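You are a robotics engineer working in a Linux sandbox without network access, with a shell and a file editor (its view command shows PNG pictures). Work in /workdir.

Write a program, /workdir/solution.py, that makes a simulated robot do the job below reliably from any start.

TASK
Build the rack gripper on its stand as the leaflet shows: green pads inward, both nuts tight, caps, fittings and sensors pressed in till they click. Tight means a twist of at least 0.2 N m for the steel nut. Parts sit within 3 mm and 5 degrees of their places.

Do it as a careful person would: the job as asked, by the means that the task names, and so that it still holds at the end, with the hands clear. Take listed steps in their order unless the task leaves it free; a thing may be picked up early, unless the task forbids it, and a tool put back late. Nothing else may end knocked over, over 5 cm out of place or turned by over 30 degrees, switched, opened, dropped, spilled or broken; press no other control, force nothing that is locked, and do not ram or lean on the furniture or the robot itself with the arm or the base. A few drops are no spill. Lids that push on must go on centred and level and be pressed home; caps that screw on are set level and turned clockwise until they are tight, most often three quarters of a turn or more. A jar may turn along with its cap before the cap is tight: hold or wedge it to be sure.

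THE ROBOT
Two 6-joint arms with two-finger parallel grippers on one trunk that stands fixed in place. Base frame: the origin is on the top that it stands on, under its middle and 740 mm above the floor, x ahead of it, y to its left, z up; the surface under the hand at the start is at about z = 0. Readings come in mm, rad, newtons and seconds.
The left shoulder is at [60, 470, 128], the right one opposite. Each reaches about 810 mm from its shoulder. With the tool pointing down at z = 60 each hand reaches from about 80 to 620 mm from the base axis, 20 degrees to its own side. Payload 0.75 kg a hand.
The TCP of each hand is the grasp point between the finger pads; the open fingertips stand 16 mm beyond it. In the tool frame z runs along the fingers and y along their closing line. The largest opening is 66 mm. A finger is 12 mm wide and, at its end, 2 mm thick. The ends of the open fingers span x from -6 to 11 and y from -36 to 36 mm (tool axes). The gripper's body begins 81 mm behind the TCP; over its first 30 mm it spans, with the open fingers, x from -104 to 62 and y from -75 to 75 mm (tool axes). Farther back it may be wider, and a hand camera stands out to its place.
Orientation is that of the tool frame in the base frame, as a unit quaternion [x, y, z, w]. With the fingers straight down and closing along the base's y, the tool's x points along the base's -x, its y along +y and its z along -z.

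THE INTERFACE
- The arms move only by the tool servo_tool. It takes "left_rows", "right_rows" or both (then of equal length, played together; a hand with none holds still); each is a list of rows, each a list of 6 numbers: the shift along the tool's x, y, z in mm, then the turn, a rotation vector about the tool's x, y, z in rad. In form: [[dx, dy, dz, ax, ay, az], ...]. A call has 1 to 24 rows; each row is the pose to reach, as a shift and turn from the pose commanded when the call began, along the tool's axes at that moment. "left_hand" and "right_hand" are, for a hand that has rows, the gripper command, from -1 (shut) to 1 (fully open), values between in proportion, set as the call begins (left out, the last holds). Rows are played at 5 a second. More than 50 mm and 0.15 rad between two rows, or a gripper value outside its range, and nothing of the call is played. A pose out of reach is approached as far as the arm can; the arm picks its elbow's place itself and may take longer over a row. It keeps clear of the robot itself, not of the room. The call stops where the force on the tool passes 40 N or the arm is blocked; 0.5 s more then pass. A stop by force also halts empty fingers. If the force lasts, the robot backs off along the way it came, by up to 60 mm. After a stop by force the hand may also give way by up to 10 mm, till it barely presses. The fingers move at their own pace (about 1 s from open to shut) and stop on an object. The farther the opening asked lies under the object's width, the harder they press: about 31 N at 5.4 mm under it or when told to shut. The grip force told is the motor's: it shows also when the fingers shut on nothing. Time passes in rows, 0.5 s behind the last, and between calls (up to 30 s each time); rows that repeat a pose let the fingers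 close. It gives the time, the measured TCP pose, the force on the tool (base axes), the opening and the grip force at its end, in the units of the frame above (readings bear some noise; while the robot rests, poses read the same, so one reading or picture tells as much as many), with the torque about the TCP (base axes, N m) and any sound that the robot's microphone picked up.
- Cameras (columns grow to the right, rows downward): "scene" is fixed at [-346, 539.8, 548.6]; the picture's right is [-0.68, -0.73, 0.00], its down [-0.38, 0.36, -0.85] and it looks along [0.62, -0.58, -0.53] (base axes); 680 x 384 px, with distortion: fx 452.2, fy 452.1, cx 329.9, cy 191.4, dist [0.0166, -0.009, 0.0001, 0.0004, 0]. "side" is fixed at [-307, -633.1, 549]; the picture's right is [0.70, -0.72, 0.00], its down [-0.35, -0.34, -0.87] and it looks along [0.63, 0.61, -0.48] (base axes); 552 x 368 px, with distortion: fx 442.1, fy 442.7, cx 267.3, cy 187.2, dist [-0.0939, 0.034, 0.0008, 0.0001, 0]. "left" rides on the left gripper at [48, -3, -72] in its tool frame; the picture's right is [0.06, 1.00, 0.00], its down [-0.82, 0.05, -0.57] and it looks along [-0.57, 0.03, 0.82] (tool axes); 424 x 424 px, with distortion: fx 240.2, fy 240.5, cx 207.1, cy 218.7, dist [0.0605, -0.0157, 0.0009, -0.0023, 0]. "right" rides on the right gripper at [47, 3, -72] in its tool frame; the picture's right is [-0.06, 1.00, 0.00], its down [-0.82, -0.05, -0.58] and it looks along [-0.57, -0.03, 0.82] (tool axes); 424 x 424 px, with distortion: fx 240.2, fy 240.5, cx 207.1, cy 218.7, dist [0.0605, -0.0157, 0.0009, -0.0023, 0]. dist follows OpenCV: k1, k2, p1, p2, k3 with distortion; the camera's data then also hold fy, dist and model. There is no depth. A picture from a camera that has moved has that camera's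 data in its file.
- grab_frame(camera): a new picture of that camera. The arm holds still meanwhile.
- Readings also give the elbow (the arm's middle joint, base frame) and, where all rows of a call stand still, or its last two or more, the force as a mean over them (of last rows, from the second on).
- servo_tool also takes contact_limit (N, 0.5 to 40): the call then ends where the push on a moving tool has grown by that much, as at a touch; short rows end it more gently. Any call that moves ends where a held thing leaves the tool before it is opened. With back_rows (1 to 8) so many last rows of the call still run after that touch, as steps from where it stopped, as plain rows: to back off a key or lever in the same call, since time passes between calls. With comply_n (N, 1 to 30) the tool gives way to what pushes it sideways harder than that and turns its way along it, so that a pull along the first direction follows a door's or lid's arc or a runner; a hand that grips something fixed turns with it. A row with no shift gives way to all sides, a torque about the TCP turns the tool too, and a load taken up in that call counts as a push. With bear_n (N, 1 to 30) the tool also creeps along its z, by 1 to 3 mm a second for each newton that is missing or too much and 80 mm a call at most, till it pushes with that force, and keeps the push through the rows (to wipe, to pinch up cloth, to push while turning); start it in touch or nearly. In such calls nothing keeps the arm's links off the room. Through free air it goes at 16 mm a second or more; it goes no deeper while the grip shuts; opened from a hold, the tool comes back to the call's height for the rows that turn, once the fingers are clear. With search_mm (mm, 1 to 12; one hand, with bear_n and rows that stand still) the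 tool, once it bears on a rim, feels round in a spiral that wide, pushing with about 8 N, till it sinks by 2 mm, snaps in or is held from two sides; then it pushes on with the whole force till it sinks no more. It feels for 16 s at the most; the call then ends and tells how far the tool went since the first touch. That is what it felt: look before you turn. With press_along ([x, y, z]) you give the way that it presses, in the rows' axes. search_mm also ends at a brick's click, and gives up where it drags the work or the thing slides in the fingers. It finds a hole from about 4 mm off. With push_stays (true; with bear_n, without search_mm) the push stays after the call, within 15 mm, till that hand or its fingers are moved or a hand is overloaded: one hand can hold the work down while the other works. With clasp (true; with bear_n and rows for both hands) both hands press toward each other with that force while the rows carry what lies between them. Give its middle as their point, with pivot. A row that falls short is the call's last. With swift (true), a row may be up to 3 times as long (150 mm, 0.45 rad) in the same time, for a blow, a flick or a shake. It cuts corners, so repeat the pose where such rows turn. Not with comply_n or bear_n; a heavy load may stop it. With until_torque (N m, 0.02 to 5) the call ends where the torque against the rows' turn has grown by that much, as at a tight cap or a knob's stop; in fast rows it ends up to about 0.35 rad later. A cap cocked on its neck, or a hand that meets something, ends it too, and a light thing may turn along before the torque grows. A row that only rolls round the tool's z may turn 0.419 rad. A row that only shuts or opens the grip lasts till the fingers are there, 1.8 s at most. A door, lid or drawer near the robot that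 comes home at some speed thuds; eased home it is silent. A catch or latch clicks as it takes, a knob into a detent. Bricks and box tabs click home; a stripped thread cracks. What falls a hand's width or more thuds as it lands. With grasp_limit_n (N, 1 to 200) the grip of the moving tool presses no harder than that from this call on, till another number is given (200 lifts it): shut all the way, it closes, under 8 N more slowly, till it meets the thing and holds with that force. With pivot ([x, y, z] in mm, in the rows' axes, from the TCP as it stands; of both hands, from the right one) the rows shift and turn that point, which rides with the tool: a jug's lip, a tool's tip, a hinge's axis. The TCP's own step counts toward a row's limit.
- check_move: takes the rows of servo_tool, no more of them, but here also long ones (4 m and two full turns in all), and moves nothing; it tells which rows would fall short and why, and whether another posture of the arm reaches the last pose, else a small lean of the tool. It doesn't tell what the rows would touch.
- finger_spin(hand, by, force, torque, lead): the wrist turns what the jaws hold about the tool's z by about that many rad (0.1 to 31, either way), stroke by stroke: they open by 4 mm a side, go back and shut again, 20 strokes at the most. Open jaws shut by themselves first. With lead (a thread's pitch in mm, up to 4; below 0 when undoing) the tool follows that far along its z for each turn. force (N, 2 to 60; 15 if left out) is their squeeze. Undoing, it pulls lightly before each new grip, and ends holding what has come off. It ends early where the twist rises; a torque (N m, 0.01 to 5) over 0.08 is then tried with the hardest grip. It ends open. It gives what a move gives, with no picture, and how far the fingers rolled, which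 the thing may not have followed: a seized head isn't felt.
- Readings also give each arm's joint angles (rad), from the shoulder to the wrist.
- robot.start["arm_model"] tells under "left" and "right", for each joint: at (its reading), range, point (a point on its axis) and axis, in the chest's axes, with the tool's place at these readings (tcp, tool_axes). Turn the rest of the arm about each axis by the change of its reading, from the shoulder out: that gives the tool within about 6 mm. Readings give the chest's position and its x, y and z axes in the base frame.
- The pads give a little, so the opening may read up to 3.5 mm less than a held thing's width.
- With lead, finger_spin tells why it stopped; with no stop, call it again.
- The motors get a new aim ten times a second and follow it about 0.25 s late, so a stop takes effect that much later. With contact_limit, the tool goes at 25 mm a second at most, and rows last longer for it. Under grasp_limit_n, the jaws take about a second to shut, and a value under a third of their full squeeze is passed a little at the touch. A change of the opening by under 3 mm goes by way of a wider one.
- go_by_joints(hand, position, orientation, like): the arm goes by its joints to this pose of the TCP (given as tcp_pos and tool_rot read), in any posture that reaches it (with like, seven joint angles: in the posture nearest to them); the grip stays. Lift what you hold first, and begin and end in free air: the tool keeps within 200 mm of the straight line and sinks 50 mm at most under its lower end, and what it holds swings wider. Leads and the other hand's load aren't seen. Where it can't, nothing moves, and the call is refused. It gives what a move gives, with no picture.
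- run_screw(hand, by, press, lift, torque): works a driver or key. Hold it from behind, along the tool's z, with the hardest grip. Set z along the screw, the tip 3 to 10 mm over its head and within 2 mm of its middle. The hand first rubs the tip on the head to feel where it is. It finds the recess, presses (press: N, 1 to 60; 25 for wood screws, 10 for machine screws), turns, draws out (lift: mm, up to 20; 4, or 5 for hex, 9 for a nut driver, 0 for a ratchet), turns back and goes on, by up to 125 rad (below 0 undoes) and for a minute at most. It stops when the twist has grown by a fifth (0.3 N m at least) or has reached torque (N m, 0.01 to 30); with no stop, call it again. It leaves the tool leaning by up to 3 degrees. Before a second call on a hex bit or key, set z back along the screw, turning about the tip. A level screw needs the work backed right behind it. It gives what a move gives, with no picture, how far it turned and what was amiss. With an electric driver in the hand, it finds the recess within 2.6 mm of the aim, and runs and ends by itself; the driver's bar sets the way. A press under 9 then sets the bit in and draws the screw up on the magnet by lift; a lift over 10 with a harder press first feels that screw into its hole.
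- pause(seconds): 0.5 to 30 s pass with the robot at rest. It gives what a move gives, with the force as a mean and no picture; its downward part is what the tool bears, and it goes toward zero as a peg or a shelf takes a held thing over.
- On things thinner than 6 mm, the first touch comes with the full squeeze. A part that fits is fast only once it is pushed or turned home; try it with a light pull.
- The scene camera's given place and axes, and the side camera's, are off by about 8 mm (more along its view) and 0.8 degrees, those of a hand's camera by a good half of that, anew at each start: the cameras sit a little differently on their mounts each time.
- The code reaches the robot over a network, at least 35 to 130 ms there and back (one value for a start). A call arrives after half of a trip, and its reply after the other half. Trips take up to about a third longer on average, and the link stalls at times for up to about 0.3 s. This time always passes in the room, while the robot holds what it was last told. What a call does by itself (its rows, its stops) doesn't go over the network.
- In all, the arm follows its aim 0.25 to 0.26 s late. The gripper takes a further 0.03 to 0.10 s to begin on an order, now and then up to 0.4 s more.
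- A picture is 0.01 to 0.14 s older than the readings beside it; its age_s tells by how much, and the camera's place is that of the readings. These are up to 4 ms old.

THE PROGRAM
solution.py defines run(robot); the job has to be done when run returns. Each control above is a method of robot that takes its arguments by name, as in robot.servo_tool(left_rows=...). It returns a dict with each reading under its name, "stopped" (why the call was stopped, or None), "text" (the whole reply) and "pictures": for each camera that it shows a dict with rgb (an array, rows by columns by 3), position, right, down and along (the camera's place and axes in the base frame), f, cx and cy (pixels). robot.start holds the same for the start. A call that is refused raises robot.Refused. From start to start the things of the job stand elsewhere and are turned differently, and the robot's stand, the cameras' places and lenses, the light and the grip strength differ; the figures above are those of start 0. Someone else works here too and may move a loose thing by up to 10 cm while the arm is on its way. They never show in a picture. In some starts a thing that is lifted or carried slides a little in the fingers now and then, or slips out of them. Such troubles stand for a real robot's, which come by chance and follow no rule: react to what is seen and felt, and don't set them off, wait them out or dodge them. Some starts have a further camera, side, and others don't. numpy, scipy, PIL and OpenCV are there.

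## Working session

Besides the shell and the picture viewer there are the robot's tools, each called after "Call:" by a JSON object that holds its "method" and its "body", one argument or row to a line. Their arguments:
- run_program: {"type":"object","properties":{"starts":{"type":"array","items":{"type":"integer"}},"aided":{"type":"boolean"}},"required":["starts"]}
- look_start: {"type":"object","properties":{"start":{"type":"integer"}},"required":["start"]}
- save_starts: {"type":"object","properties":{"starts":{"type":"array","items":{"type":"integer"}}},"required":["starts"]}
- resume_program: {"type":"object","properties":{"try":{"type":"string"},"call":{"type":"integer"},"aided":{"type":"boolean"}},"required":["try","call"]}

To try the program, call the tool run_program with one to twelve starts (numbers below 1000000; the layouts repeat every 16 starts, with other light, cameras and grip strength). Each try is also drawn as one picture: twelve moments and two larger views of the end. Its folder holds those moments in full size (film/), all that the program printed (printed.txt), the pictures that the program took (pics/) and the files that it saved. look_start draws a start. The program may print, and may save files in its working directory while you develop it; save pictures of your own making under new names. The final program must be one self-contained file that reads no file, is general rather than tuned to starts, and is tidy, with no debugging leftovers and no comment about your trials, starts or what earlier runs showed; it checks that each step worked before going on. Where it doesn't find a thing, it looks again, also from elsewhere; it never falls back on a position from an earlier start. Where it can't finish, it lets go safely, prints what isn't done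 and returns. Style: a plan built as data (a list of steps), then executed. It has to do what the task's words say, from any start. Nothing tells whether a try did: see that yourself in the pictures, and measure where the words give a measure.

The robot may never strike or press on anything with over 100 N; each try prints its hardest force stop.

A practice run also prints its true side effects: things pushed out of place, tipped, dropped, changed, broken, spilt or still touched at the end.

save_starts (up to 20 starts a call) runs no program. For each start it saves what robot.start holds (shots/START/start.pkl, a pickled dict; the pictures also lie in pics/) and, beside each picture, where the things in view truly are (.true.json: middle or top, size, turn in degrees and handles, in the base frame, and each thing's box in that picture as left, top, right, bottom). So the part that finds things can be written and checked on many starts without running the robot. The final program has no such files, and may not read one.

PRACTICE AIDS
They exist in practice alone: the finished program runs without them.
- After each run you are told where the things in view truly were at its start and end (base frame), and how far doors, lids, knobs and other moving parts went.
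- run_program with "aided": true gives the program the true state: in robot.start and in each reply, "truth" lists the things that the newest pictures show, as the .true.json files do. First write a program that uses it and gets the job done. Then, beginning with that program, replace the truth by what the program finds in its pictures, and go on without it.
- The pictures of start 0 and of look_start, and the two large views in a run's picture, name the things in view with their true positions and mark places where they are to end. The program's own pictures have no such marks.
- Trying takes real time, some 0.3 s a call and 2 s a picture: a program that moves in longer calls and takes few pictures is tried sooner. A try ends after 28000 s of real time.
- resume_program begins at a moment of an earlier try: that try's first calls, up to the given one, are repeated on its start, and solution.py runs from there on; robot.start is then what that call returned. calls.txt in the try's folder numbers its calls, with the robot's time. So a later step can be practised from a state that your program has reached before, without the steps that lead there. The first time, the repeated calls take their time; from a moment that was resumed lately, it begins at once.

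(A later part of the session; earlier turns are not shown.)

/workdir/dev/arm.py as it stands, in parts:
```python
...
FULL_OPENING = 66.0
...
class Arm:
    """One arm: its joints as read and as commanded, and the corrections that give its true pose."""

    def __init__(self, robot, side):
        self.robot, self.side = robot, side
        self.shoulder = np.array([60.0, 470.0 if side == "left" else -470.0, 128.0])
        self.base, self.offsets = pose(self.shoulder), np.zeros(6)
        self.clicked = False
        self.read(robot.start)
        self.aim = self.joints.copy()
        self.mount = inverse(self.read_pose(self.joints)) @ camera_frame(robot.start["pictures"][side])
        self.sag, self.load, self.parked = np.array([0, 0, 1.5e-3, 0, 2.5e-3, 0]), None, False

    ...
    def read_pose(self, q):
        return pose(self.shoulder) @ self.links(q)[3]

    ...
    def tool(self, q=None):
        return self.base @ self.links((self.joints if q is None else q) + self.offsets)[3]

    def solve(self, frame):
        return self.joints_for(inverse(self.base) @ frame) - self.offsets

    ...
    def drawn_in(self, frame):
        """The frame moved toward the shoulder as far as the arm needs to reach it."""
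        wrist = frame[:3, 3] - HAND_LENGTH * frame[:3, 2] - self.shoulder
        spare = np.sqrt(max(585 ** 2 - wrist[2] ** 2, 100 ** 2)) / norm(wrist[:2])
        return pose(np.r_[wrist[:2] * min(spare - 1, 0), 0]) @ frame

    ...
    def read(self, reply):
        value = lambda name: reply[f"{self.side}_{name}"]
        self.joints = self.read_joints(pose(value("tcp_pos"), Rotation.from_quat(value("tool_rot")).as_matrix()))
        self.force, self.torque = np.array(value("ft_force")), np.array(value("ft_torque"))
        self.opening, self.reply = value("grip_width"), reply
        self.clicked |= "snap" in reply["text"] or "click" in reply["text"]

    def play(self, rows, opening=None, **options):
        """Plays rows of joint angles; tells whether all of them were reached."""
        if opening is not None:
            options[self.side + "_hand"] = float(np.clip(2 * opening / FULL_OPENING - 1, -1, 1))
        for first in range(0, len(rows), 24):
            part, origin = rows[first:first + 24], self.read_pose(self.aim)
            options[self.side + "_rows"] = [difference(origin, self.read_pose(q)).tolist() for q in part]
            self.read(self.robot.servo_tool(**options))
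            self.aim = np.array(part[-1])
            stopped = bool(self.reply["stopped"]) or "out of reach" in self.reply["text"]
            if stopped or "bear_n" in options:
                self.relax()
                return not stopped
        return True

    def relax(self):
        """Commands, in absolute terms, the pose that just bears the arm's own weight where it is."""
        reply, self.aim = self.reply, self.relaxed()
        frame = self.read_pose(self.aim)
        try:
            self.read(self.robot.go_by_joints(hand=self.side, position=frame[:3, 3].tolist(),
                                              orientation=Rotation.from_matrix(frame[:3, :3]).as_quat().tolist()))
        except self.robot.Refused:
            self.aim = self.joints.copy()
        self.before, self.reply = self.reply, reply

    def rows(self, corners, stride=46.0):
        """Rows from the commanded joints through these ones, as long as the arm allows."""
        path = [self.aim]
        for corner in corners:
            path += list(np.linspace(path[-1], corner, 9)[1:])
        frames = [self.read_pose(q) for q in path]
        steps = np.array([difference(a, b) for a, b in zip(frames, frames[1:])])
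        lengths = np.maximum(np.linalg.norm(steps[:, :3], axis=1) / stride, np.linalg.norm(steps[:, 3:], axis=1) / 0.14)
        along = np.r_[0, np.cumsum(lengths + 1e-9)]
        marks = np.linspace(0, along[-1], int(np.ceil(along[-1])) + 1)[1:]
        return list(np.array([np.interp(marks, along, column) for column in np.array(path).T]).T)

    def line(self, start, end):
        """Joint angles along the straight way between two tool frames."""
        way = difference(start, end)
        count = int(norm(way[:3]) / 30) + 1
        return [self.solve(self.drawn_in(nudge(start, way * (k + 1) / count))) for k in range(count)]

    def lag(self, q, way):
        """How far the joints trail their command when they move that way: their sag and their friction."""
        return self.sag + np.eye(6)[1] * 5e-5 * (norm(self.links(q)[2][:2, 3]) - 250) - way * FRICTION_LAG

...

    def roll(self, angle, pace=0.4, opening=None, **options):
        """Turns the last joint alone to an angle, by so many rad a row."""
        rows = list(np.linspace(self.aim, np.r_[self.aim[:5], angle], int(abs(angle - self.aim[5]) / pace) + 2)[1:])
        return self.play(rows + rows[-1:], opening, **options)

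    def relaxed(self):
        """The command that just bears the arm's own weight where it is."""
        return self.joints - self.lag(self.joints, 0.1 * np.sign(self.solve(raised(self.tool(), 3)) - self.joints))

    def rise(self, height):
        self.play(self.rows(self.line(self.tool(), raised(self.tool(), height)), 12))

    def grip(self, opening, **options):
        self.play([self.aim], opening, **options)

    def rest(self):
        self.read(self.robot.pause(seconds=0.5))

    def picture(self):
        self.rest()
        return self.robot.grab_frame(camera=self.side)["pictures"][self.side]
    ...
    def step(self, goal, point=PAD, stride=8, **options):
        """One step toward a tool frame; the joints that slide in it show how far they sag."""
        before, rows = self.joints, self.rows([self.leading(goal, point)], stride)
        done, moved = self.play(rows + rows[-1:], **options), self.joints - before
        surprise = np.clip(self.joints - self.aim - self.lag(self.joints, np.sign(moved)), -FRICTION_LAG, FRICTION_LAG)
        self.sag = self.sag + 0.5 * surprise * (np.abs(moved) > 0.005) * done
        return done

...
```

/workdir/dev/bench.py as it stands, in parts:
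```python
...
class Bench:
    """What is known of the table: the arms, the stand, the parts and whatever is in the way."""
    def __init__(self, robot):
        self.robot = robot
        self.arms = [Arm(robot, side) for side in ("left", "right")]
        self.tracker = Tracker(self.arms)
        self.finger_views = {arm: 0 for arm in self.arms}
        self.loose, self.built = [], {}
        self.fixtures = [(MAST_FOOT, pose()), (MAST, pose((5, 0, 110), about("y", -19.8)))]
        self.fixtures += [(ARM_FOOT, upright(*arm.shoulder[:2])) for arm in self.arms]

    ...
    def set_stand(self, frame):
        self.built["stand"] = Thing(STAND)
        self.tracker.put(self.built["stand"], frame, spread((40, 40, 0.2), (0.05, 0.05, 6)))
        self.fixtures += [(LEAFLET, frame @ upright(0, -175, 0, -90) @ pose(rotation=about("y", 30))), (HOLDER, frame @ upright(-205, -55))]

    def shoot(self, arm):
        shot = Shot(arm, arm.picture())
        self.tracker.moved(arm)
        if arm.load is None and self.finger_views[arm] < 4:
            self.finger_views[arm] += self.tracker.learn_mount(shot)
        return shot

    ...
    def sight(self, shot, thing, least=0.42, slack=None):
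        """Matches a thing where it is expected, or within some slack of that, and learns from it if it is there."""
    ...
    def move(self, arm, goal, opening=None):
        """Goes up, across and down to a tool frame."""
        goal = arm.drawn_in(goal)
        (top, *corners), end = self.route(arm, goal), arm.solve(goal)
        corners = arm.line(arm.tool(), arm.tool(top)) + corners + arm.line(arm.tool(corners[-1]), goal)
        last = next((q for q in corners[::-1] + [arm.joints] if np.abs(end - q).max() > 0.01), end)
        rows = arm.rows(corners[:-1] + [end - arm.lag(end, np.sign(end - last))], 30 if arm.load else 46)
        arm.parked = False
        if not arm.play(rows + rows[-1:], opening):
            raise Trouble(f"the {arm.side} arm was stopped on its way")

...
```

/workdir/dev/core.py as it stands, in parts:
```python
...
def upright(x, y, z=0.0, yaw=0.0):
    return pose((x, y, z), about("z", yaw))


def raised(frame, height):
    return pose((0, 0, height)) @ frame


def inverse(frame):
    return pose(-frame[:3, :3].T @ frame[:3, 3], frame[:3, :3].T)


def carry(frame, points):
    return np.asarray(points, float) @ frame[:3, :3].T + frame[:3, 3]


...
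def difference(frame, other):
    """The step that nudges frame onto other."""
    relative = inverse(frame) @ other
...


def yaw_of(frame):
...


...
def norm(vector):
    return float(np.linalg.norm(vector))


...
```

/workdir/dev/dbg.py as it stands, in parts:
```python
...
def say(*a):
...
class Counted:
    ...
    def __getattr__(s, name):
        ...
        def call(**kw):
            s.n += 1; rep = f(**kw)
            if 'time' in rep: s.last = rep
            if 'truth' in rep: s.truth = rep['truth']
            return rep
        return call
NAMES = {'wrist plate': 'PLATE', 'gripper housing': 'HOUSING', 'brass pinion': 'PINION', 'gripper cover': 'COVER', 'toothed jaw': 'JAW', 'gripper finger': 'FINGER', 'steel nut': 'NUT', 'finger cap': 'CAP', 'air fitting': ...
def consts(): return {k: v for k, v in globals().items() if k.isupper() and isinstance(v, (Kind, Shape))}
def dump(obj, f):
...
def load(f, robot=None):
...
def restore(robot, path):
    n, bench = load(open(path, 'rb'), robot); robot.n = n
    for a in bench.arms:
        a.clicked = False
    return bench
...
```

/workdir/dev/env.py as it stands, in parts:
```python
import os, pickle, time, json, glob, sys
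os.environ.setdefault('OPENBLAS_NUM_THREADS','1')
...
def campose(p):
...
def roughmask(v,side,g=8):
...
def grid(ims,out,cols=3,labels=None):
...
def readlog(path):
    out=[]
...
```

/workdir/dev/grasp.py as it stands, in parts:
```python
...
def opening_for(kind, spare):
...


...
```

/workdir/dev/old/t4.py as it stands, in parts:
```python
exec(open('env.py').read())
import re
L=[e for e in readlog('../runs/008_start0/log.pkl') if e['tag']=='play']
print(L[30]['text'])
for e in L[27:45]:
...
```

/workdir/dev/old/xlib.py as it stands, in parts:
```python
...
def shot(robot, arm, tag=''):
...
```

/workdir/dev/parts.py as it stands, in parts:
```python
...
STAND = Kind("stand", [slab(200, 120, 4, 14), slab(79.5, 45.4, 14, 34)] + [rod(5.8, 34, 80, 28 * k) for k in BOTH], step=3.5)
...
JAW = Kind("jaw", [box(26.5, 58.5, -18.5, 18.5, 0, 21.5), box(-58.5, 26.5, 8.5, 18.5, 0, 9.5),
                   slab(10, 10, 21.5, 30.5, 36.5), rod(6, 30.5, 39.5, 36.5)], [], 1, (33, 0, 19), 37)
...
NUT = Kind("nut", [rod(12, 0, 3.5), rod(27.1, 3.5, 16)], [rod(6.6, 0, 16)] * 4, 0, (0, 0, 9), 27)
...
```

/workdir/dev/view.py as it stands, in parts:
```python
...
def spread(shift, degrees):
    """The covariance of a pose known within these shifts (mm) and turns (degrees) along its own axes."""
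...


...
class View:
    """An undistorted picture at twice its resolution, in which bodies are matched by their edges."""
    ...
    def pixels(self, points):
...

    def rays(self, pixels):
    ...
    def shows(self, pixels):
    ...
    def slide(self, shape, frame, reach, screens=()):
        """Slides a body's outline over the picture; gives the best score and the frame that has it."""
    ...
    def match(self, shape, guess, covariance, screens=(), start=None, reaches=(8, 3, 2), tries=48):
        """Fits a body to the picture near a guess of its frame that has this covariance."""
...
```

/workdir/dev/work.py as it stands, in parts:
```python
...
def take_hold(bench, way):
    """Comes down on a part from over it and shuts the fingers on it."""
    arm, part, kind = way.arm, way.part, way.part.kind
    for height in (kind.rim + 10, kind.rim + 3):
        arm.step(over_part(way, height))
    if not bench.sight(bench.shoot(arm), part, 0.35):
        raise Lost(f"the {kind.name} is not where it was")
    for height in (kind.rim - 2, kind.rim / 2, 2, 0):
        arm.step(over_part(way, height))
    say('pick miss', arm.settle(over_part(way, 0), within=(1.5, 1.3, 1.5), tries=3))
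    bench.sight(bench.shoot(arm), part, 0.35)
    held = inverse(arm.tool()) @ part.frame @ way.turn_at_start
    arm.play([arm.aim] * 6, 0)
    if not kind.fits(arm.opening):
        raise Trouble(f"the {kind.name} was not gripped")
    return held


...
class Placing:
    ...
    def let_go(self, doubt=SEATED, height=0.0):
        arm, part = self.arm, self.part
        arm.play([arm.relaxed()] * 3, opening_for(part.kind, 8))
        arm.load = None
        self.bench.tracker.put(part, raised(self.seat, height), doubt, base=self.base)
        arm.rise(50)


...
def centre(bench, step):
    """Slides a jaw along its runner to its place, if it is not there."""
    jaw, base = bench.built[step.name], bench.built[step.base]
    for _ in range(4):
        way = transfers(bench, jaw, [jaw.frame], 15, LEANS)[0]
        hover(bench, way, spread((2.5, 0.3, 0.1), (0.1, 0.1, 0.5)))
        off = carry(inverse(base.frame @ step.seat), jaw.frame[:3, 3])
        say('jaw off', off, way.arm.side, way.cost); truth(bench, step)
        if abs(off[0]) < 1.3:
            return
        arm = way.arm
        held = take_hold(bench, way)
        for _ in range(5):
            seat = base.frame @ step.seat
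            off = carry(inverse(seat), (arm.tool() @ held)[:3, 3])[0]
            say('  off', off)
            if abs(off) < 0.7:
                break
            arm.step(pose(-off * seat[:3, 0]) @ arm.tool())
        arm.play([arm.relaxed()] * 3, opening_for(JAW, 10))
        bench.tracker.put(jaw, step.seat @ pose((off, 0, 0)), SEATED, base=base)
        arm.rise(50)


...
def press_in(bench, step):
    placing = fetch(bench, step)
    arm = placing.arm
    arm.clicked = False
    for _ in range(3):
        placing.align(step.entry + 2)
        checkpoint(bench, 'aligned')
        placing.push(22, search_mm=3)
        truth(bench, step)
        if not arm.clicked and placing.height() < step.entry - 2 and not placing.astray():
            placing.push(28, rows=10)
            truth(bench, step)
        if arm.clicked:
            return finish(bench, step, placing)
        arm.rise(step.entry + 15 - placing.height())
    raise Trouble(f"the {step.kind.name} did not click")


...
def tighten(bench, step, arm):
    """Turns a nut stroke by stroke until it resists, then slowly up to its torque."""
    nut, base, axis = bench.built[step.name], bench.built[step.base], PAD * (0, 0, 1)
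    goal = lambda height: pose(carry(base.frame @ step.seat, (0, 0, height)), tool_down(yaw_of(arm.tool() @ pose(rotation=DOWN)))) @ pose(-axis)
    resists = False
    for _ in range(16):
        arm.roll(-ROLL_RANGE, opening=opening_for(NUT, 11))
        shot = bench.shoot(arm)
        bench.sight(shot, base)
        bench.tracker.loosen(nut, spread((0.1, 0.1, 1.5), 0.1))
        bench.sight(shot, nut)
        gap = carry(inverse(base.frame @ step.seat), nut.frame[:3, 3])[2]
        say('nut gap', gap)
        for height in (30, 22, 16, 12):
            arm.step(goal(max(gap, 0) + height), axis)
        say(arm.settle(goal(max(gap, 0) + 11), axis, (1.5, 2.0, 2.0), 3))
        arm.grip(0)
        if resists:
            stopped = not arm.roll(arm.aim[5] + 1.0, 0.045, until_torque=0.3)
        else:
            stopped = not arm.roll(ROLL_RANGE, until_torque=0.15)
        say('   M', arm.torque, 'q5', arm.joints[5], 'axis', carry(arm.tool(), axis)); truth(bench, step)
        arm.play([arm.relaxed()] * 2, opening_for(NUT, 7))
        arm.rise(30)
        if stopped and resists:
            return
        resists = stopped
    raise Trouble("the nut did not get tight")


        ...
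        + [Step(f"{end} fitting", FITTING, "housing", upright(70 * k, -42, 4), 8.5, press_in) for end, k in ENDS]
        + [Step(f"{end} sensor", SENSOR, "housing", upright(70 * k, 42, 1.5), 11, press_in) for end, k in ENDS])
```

```bash
cd /workdir/dev; grep -n "heard" ../runs/023_start0/calls.txt | head -3; python3 - <<'E'
s=open('arm.py').read()
a=s.index('    def play('); b=s.index('    def rows(')
s=s[:a]+'''    def play(self, rows, opening=None, **options):
        """Plays rows of joint angles; tells whether all of them were reached."""
        if opening is not None:
            options[self.side + "_hand"] = float(np.clip(2 * opening / FULL_OPENING - 1, -1, 1))
        for first in range(0, len(rows), 24):
            part, origin = rows[first:first + 24], self.read_pose(self.aim)
            options[self.side + "_rows"] = [difference(origin, self.read_pose(q)).tolist() for q in part]
            self.read(self.robot.servo_tool(**options))
            self.aim = np.array(part[-1])
            stopped = bool(self.reply["stopped"]) or "out of reach" in self.reply["text"]
            if stopped or "bear_n" in options:
                self.aim, self.adrift = self.joints.copy(), True
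                return not stopped
        return True

    def relaxed(self):
        """The command that just bears the arm's own weight where it is."""
        return self.joints - self.lag(self.joints, 0.1 * np.sign(self.solve(raised(self.tool(), 3)) - self.joints))

    def anchor(self):
        """Sets the commanded pose in absolute terms again, after a call that chose its own."""
        if self.adrift:
            aim = self.relaxed()
            frame = self.read_pose(aim)
            try:
                self.read(self.robot.go_by_joints(hand=self.side, position=frame[:3, 3].tolist(),
                                                  orientation=Rotation.from_matrix(frame[:3, :3]).as_quat().tolist()))
            except self.robot.Refused:
                return
            self.aim, self.adrift = aim, False

'''+s[b:]
a=s.index('    def relaxed(self):', s.index('def roll(')); b=s.index('    def rest(')
s=s[:a]+'''    def rise(self, height):
        self.anchor()
        self.play(self.rows(self.line(self.tool(), raised(self.tool(), height)), 12))

    def shut(self):
        self.play([self.aim] * 6, 0)

    def release(self, opening):
        self.play([self.aim if self.adrift else self.relaxed()] * 3, opening)

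'''+s[b:]
s=s.replace('''        self.clicked |= "snap" in reply["text"] or "click" in reply["text"]
''','''        self.sounds += re.findall("snap|click|pop", " ".join(re.findall("heard:.*", reply["text"])))
''').replace("        self.clicked = False\n","        self.sounds, self.adrift = sounds, False\n").replace("def __init__(self, robot, side):","def __init__(self, robot, side, sounds):")
s=s.replace('''        before, rows = self.joints, self.rows(''','''        self.anchor()
        before, rows = self.joints, self.rows(''')
open('arm.py','w').write(s)
s=open('core.py').read(); s="import re\n\n"+s; open('core.py','w').write(s)
s=open('bench.py').read()
s=s.replace('''        self.robot = robot
        self.arms = [Arm(robot, side) for''','''        self.robot, self.sounds = robot, []
        self.arms = [Arm(robot, side, self.sounds) for''')
s=s.replace('''        goal = arm.drawn_in(goal)
''','''        arm.anchor()
        goal = arm.drawn_in(goal)
''')
open('bench.py','w').write(s)
s=open('work.py').read()
s=s.replace("arm.play([arm.relaxed()] * 3, opening_for(part.kind, 8))","arm.release(opening_for(part.kind, 8))").replace("arm.play([arm.relaxed()] * 3, opening_for(JAW, 10))","arm.release(opening_for(JAW, 10))").replace("arm.play([arm.relaxed()] * 2, opening_for(NUT, 7))","arm.release(opening_for(NUT, 7))")
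s=s.replace("arm.play([arm.aim] * 6, 0)","arm.shut()").replace("arm.grip(0)","arm.shut()")
s=s.replace("    arm.clicked = False\n","    bench.sounds.clear()\n").replace("arm.clicked","bench.sounds").replace("upright(70 * k, 42, 1.5)","upright(70 * k, 42, 2)")
open('work.py','w').write(s)
s=open('dbg.py').read()
s=s.replace("        a.clicked = False","        if not hasattr(bench, 'sounds'): bench.sounds = []\n        a.sounds = bench.sounds; a.adrift = getattr(a, 'adrift', False)")
import re
s=re.sub(r"    if not ok or 'bear_n' in o: say\('      stop was at.*\n","",s)
s=s.replace("            if 'time' in rep: s.last = rep","            if 'time' in rep: s.last = rep\n            if 'heard' in rep['text']: say('      HEARD', s.n, name, re.findall('heard.*', rep['text']))")
open('dbg.py','w').write(s)
E
sed -i 's/^import os, pickle/import re, os, pickle/' env.py; python3 - <<'E'
exec(open('/workdir/dev/env.py').read())
L=readlog('/workdir/runs/007_start3/log.pkl'); S=[e for e in L if e['tag']=='survey']
grid([cv2.resize(e['pic']['rgb'][::-1,::-1,::-1],(340,340),interpolation=cv2.INTER_AREA) for e in S],'/workdir/v/o.png',5,list(range(len(S))))
E
```

```text
(no output)
```

View /workdir/v/o.png

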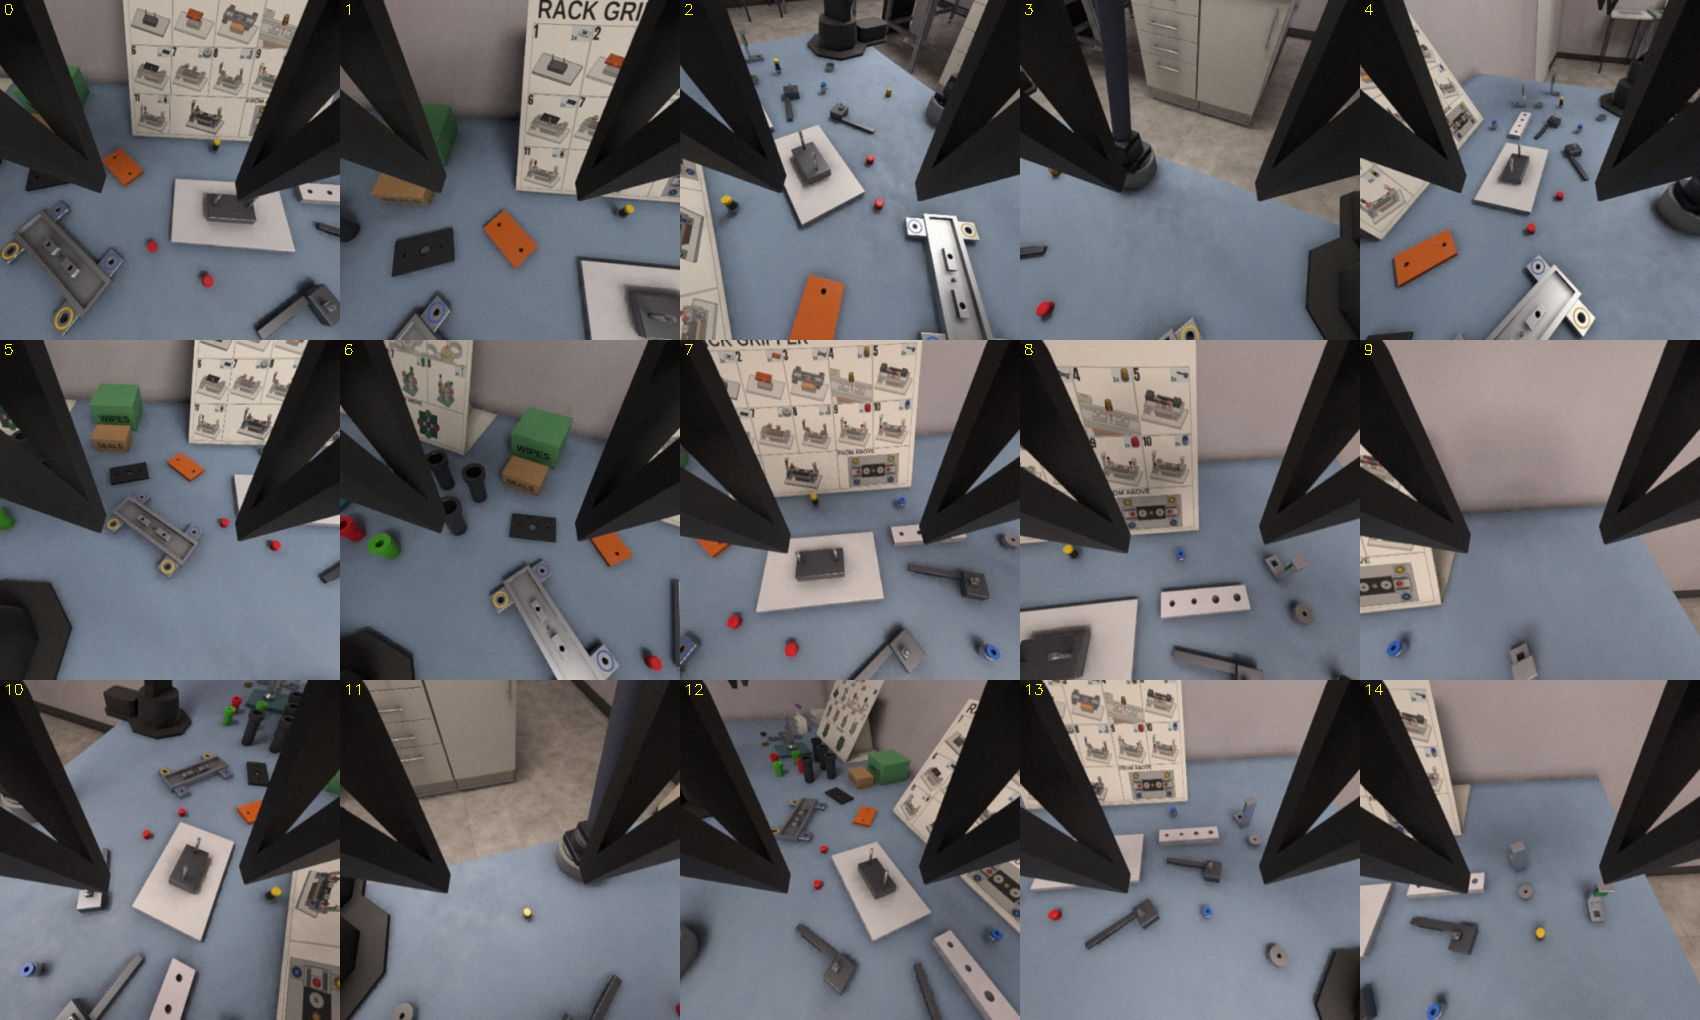

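```bash
cd /workdir/dev; cat > t1.py <<'E'
exec(open('/workdir/dev/env.py').read())
ims=[];labs=[]
for st in range(12):
    L=readlog(f'/workdir/runs/007_start{st}/log.pkl'); S=[e for e in L if e['tag']=='survey']
    out=[]
    for k in (0,13):
        v=View(S[k]['pic']); C=campose(S[k]['pic']); roughmask(v,S[k]['side'])
        lg=np.log(np.maximum(cv2.GaussianBlur(v.rgb,(0,0),0.8),0)+6); ch=np.dstack([lg[...,0]-lg[...,1],lg[...,2]-lg[...,1]])
        low=v.free.copy(); low[:212]=False; low[:200]=False
        uu,vv=np.meshgrid(np.arange(424),np.arange(424)); r=v.rays(np.dstack([uu,vv]))@C[:3,:3].T; g=C[:3,3]-r*(C[2,3]/np.minimum(r[...,2:],-1e-3))
        on=v.free&(g[...,0]>0)&(g[...,0]<520)&(abs(g[...,1])<400)
        t=np.median(ch[on],0); out.append((t.round(2).tolist(),np.median(v.rgb[on],0).round().tolist(),round(v.noise,1)))
        d=np.linalg.norm(ch-t,axis=2)
        if (st,k) in ((0,13),(1,13),(3,13),(5,0),(7,13),(10,13)):
            a=np.clip(v.rgb,0,255).astype(np.uint8)[::-1,::-1,::-1]; b=cv2.applyColorMap(np.clip(d/0.3*255,0,255).astype(np.uint8),cv2.COLORMAP_JET)[::-1,::-1]
            ims.append(np.vstack([a[60:],b[60:]])); labs.append(st)
    print(st,out)
grid(ims,'/workdir/v/o.png',3,labs)
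E
python3 t1.py
```

```text
0 [([-0.14000000059604645, 0.11999999731779099], [100.0, 116.0, 133.0], 2.9), ([-0.07999999821186066, 0.07999999821186066], [118.0, 129.0, 139.0], 3.1)]
1 [([-0.27000001072883606, 0.1899999976158142], [105.0, 140.0, 170.0], 2.0), ([-0.14000000059604645, 0.12999999523162842], [131.0, 150.0, 172.0], 3.8)]
2 [([-0.14000000059604645, 0.14000000059604645], [112.0, 131.0, 151.0], 2.7), ([-0.09000000357627869, 0.07999999821186066], [162.0, 178.0, 194.0], 1.6)]
3 [([-0.09000000357627869, 0.10000000149011612], [102.0, 112.0, 125.0], 3.2), ([-0.05999999865889549, 0.09000000357627869], [127.0, 135.0, 148.0], 3.0)]
4 [([-0.11999999731779099, 0.11999999731779099], [131.0, 148.0, 168.0], 2.7), ([-0.18000000715255737, 0.1599999964237213], [142.0, 171.0, 203.0], 4.0)]
5 [([-0.09000000357627869, 0.11999999731779099], [107.0, 117.0, 134.0], 3.6), ([-0.09000000357627869, 0.10000000149011612], [168.0, 184.0, 204.0], 1.8)]
6 [([-0.11999999731779099, 0.17000000178813934], [117.0, 134.0, 160.0], 3.1), ([-0.09000000357627869, 0.1599999964237213], [154.0, 168.0, 197.0], 3.1)]
7 [([-0.09000000357627869, 0.07999999821186066], [159.0, 173.0, 188.0], 3.1), ([-0.09000000357627869, 0.09000000357627869], [164.0, 179.0, 196.0], 2.1)]
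8 [([-0.07999999821186066, 0.12999999523162842], [157.0, 171.0, 195.0], 4.1), ([-0.10999999940395355, 0.14000000059604645], [127.0, 143.0, 166.0], 2.7)]
9 [([-0.07000000029802322, 0.10000000149011612], [135.0, 146.0, 162.0], 2.2), ([-0.12999999523162842, 0.12999999523162842], [177.0, 202.0, 232.0], 1.7)]
10 [([-0.09000000357627869, 0.14000000059604645], [116.0, 127.0, 148.0], 3.6), ([-0.12999999523162842, 0.14000000059604645], [148.0, 168.0, 194.0], 1.8)]
11 [([-0.12999999523162842, 0.17000000178813934], [167.0, 190.0, 225.0], 3.6), ([-0.14000000059604645, 0.17000000178813934], [160.0, 185.0, 219.0], 2.1)]
```

View /workdir/v/o.png

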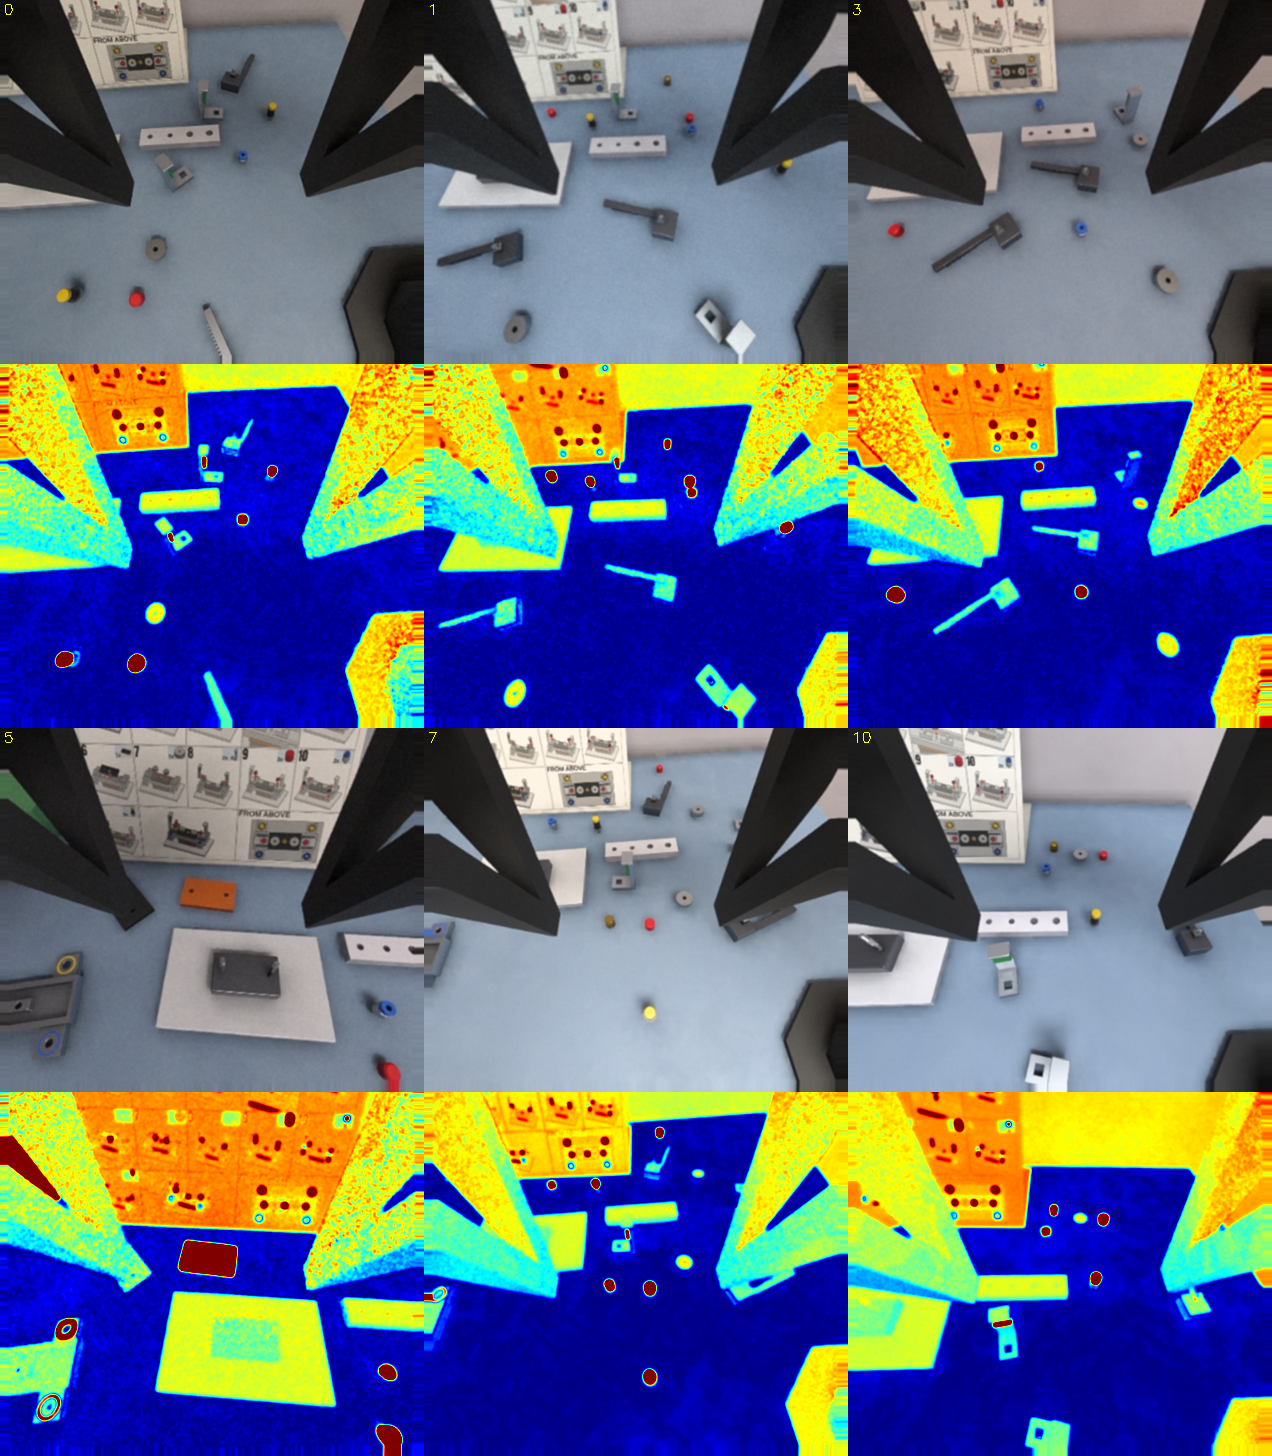

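```bash
cd /workdir/dev; cat > off.py <<'E'
exec(open('/workdir/dev/env.py').read())
NAMES = {'wrist plate': 'PLATE', 'gripper housing': 'HOUSING', 'brass pinion': 'PINION', 'gripper cover': 'COVER', 'toothed jaw': 'JAW', 'gripper finger': 'FINGER', 'steel nut': 'NUT', 'finger cap': 'CAP', 'air fitting': 'FITTING', 'jaw sensor': 'SENSOR'}
def truth_of(st):
    out={}
    for f in glob.glob(f'/workdir/shots/{st%16}/pics/*.true.json'):
        t=json.load(open(f)); t=t['things'] if isinstance(t,dict) else t
        for u in t: out[(u['name'],tuple(u['centre']))]=u
    return list(out.values())
class Fake:
    def __init__(s,start): s.start=start
def find_stand(shot):
    back = inverse(shot.camera)
    starts = sorted((shot.slide(STAND.shape, back @ upright(x, y, 0, yaw), 28) for x in range(220, 441, 55) for y in range(-110, 131, 60) for yaw in (82, 86, 90, 94, 98)), key=lambda s: -s[0])
    return max((shot.match(STAND.shape, s[1], spread(15, 4), reaches=(8, 4, 2, 2)) for s in starts[:4]), key=lambda m: m.score * min(m.count, 200))
def replay(st):
    L=readlog(f'/workdir/runs/007_start{st}/log.pkl'); b=Bench(Fake(L[0]['start'])); shots=[]
    for e in L:
        if e['tag']!='survey': continue
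        a=b.arms[e['side']=='right']; a.joints=e['q']; a.opening=66; a.picture=lambda: e['pic']
        sh=b.shoot(a)
        if 'stand' not in b.built:
            W = sh.camera @ find_stand(sh).frame; b.set_stand(upright(W[0, 3], W[1, 3], 0, yaw_of(W)))
        b.sight(sh,b.built['stand']); shots.append(sh); del a.picture
    return b,shots
E
cat > t1.py <<'E'
exec(open('/workdir/dev/off.py').read())
import collections; st_=collections.defaultdict(list)
for st in range(12):
    b,shots=replay(st); T=truth_of(st); data=[]
    print(st,b.built['stand'].frame[:2,3],end='; ')
    for v in shots:
        C=v.camera; data.append(dict(rgb=v.rgb.clip(0,255).astype(np.uint8),free=v.free,C=C,focus=v.focus,centre=v.centre))
        lg=np.log(np.maximum(cv2.GaussianBlur(v.rgb,(0,0),0.8),0)+6); ch=np.dstack([lg[...,0]-lg[...,1],lg[...,2]-lg[...,1],lg[...,1]])
        uu,vv=np.meshgrid(np.arange(424),np.arange(424)); r=v.rays(np.dstack([uu,vv]))@C[:3,:3].T; g=C[:3,3]-r*(C[2,3]/np.minimum(r[...,2:],-1e-3))
        on=v.free&(g[...,0]>0)&(g[...,0]<520)&(abs(g[...,1])<400)
        if on.sum()<2000: continue
        t=np.median(ch[on],0)
        for u in T:
            k=globals()[NAMES[u['name']]]; F=upright(*u['centre'][:2],0,u['yaw'])
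            pts={'plate':[(12,10,10)],'cover':[(18,15,8)],'hous':[(60,0,8),(70,52,12.7),(70,-52,12.7)],'jaw':[(50,8,21.5)],'finger':[(3,0,10),(12,0,79)],'nut':[(8,0,16)],'fit':[(5,0,28)]}
            pts=next((p for n,p in pts.items() if n in k.name),[(0,0,k.height)])
            for i,p in enumerate(pts):
                s=carry(inverse(C)@F,[p]); px=v.pixels(s)
                if 100<s[0,2] and norm(s)<520 and v.shows(px)[0]: st_[k.name+str(i)].append(ch[int(round(px[0,1])),int(round(px[0,0]))]-t)
    pickle.dump((data,b.built['stand'].frame),open(f'/workdir/v/sur{st}.pkl','wb'))
print()
for k,v in st_.items(): print(k,len(v),*[np.percentile(np.array(v)[:,i],[10,25,50,75,90]) for i in range(3)])
E
time python3 t1.py
```

```text
0 [313.22  42.1 ]; 1 [319.88  45.94]; 2 [311.49  42.28]; 3 [369.28  -8.2 ]; 4 [314.43  -4.84]; 5 [309.77  39.74]; 6 [260.29  38.09]; 7 [368.28  -4.64]; 8 [363.37 -12.66]; 9 [309.79  36.15]; 10 [226.84  41.38]; 11 [312.82  42.47]; 
wrist plate0 69 [0.66 0.76 0.78 0.79 0.81] [-0.99 -0.93 -0.88 -0.85 -0.69] [-0.45 -0.41 -0.37 -0.34 -0.29]
housing0 35 [0.08 0.1  0.11 0.12 0.13] [-0.1  -0.1  -0.1  -0.09 -0.08] [-0.31 -0.21 -0.09  0.24  0.5 ]
housing1 36 [0.06 0.09 0.16 0.2  0.22] [-0.56 -0.46 -0.3  -0.16 -0.05] [-0.63 -0.17  0.01  0.15  0.27]
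housing2 37 [-0.02 -0.    0.04  0.07  0.1 ] [-0.08 -0.    0.03  0.12  0.18] [-0.43 -0.35 -0.23 -0.01  0.26]
pinion0 58 [0.04 0.14 0.3  0.35 0.39] [-1.07 -0.89 -0.61 -0.32 -0.05] [-0.68 -0.52 -0.36 -0.15 -0.02]
cap0 126 [0.05 0.64 1.11 1.38 1.53] [-0.08 -0.04 -0.01  0.    0.01] [-1.17 -1.06 -0.86 -0.49 -0.13]
cover0 46 [0.09 0.1  0.11 0.12 0.13] [-0.12 -0.1  -0.1  -0.08 -0.06] [-1.24 -1.15 -1.09 -0.96 -0.64]
finger0 99 [-0.03  0.06  0.09  0.11  0.12] [-0.1  -0.09 -0.08 -0.04  0.04] [-0.6  -0.39 -0.23 -0.02  0.09]
finger1 91 [0.06 0.09 0.11 0.13 0.13] [-0.11 -0.1  -0.09 -0.07 -0.04] [-0.25 -0.15 -0.09 -0.    0.13]
sensor0 96 [-0.    0.08  0.18  0.25  0.27] [-1.36 -1.08 -0.54 -0.13 -0.01] [-0.39 -0.13  0.    0.14  0.28]
fitting0 113 [-0.43 -0.33 -0.15 -0.02  0.  ] [0.   0.05 0.25 0.44 0.52] [-0.73 -0.57 -0.39 -0.2  -0.01]
nut0 65 [0.03 0.06 0.11 0.13 0.15] [-0.13 -0.12 -0.1  -0.05 -0.01] [-0.53 -0.34 -0.19 -0.04  0.25]
jaw0 86 [0.09 0.1  0.11 0.12 0.13] [-0.09 -0.08 -0.07 -0.07 -0.06] [-0.83 -0.69 -0.57 -0.25  0.11]
real	0m46.494s
user	0m46.368s
sys	0m1.290s
```

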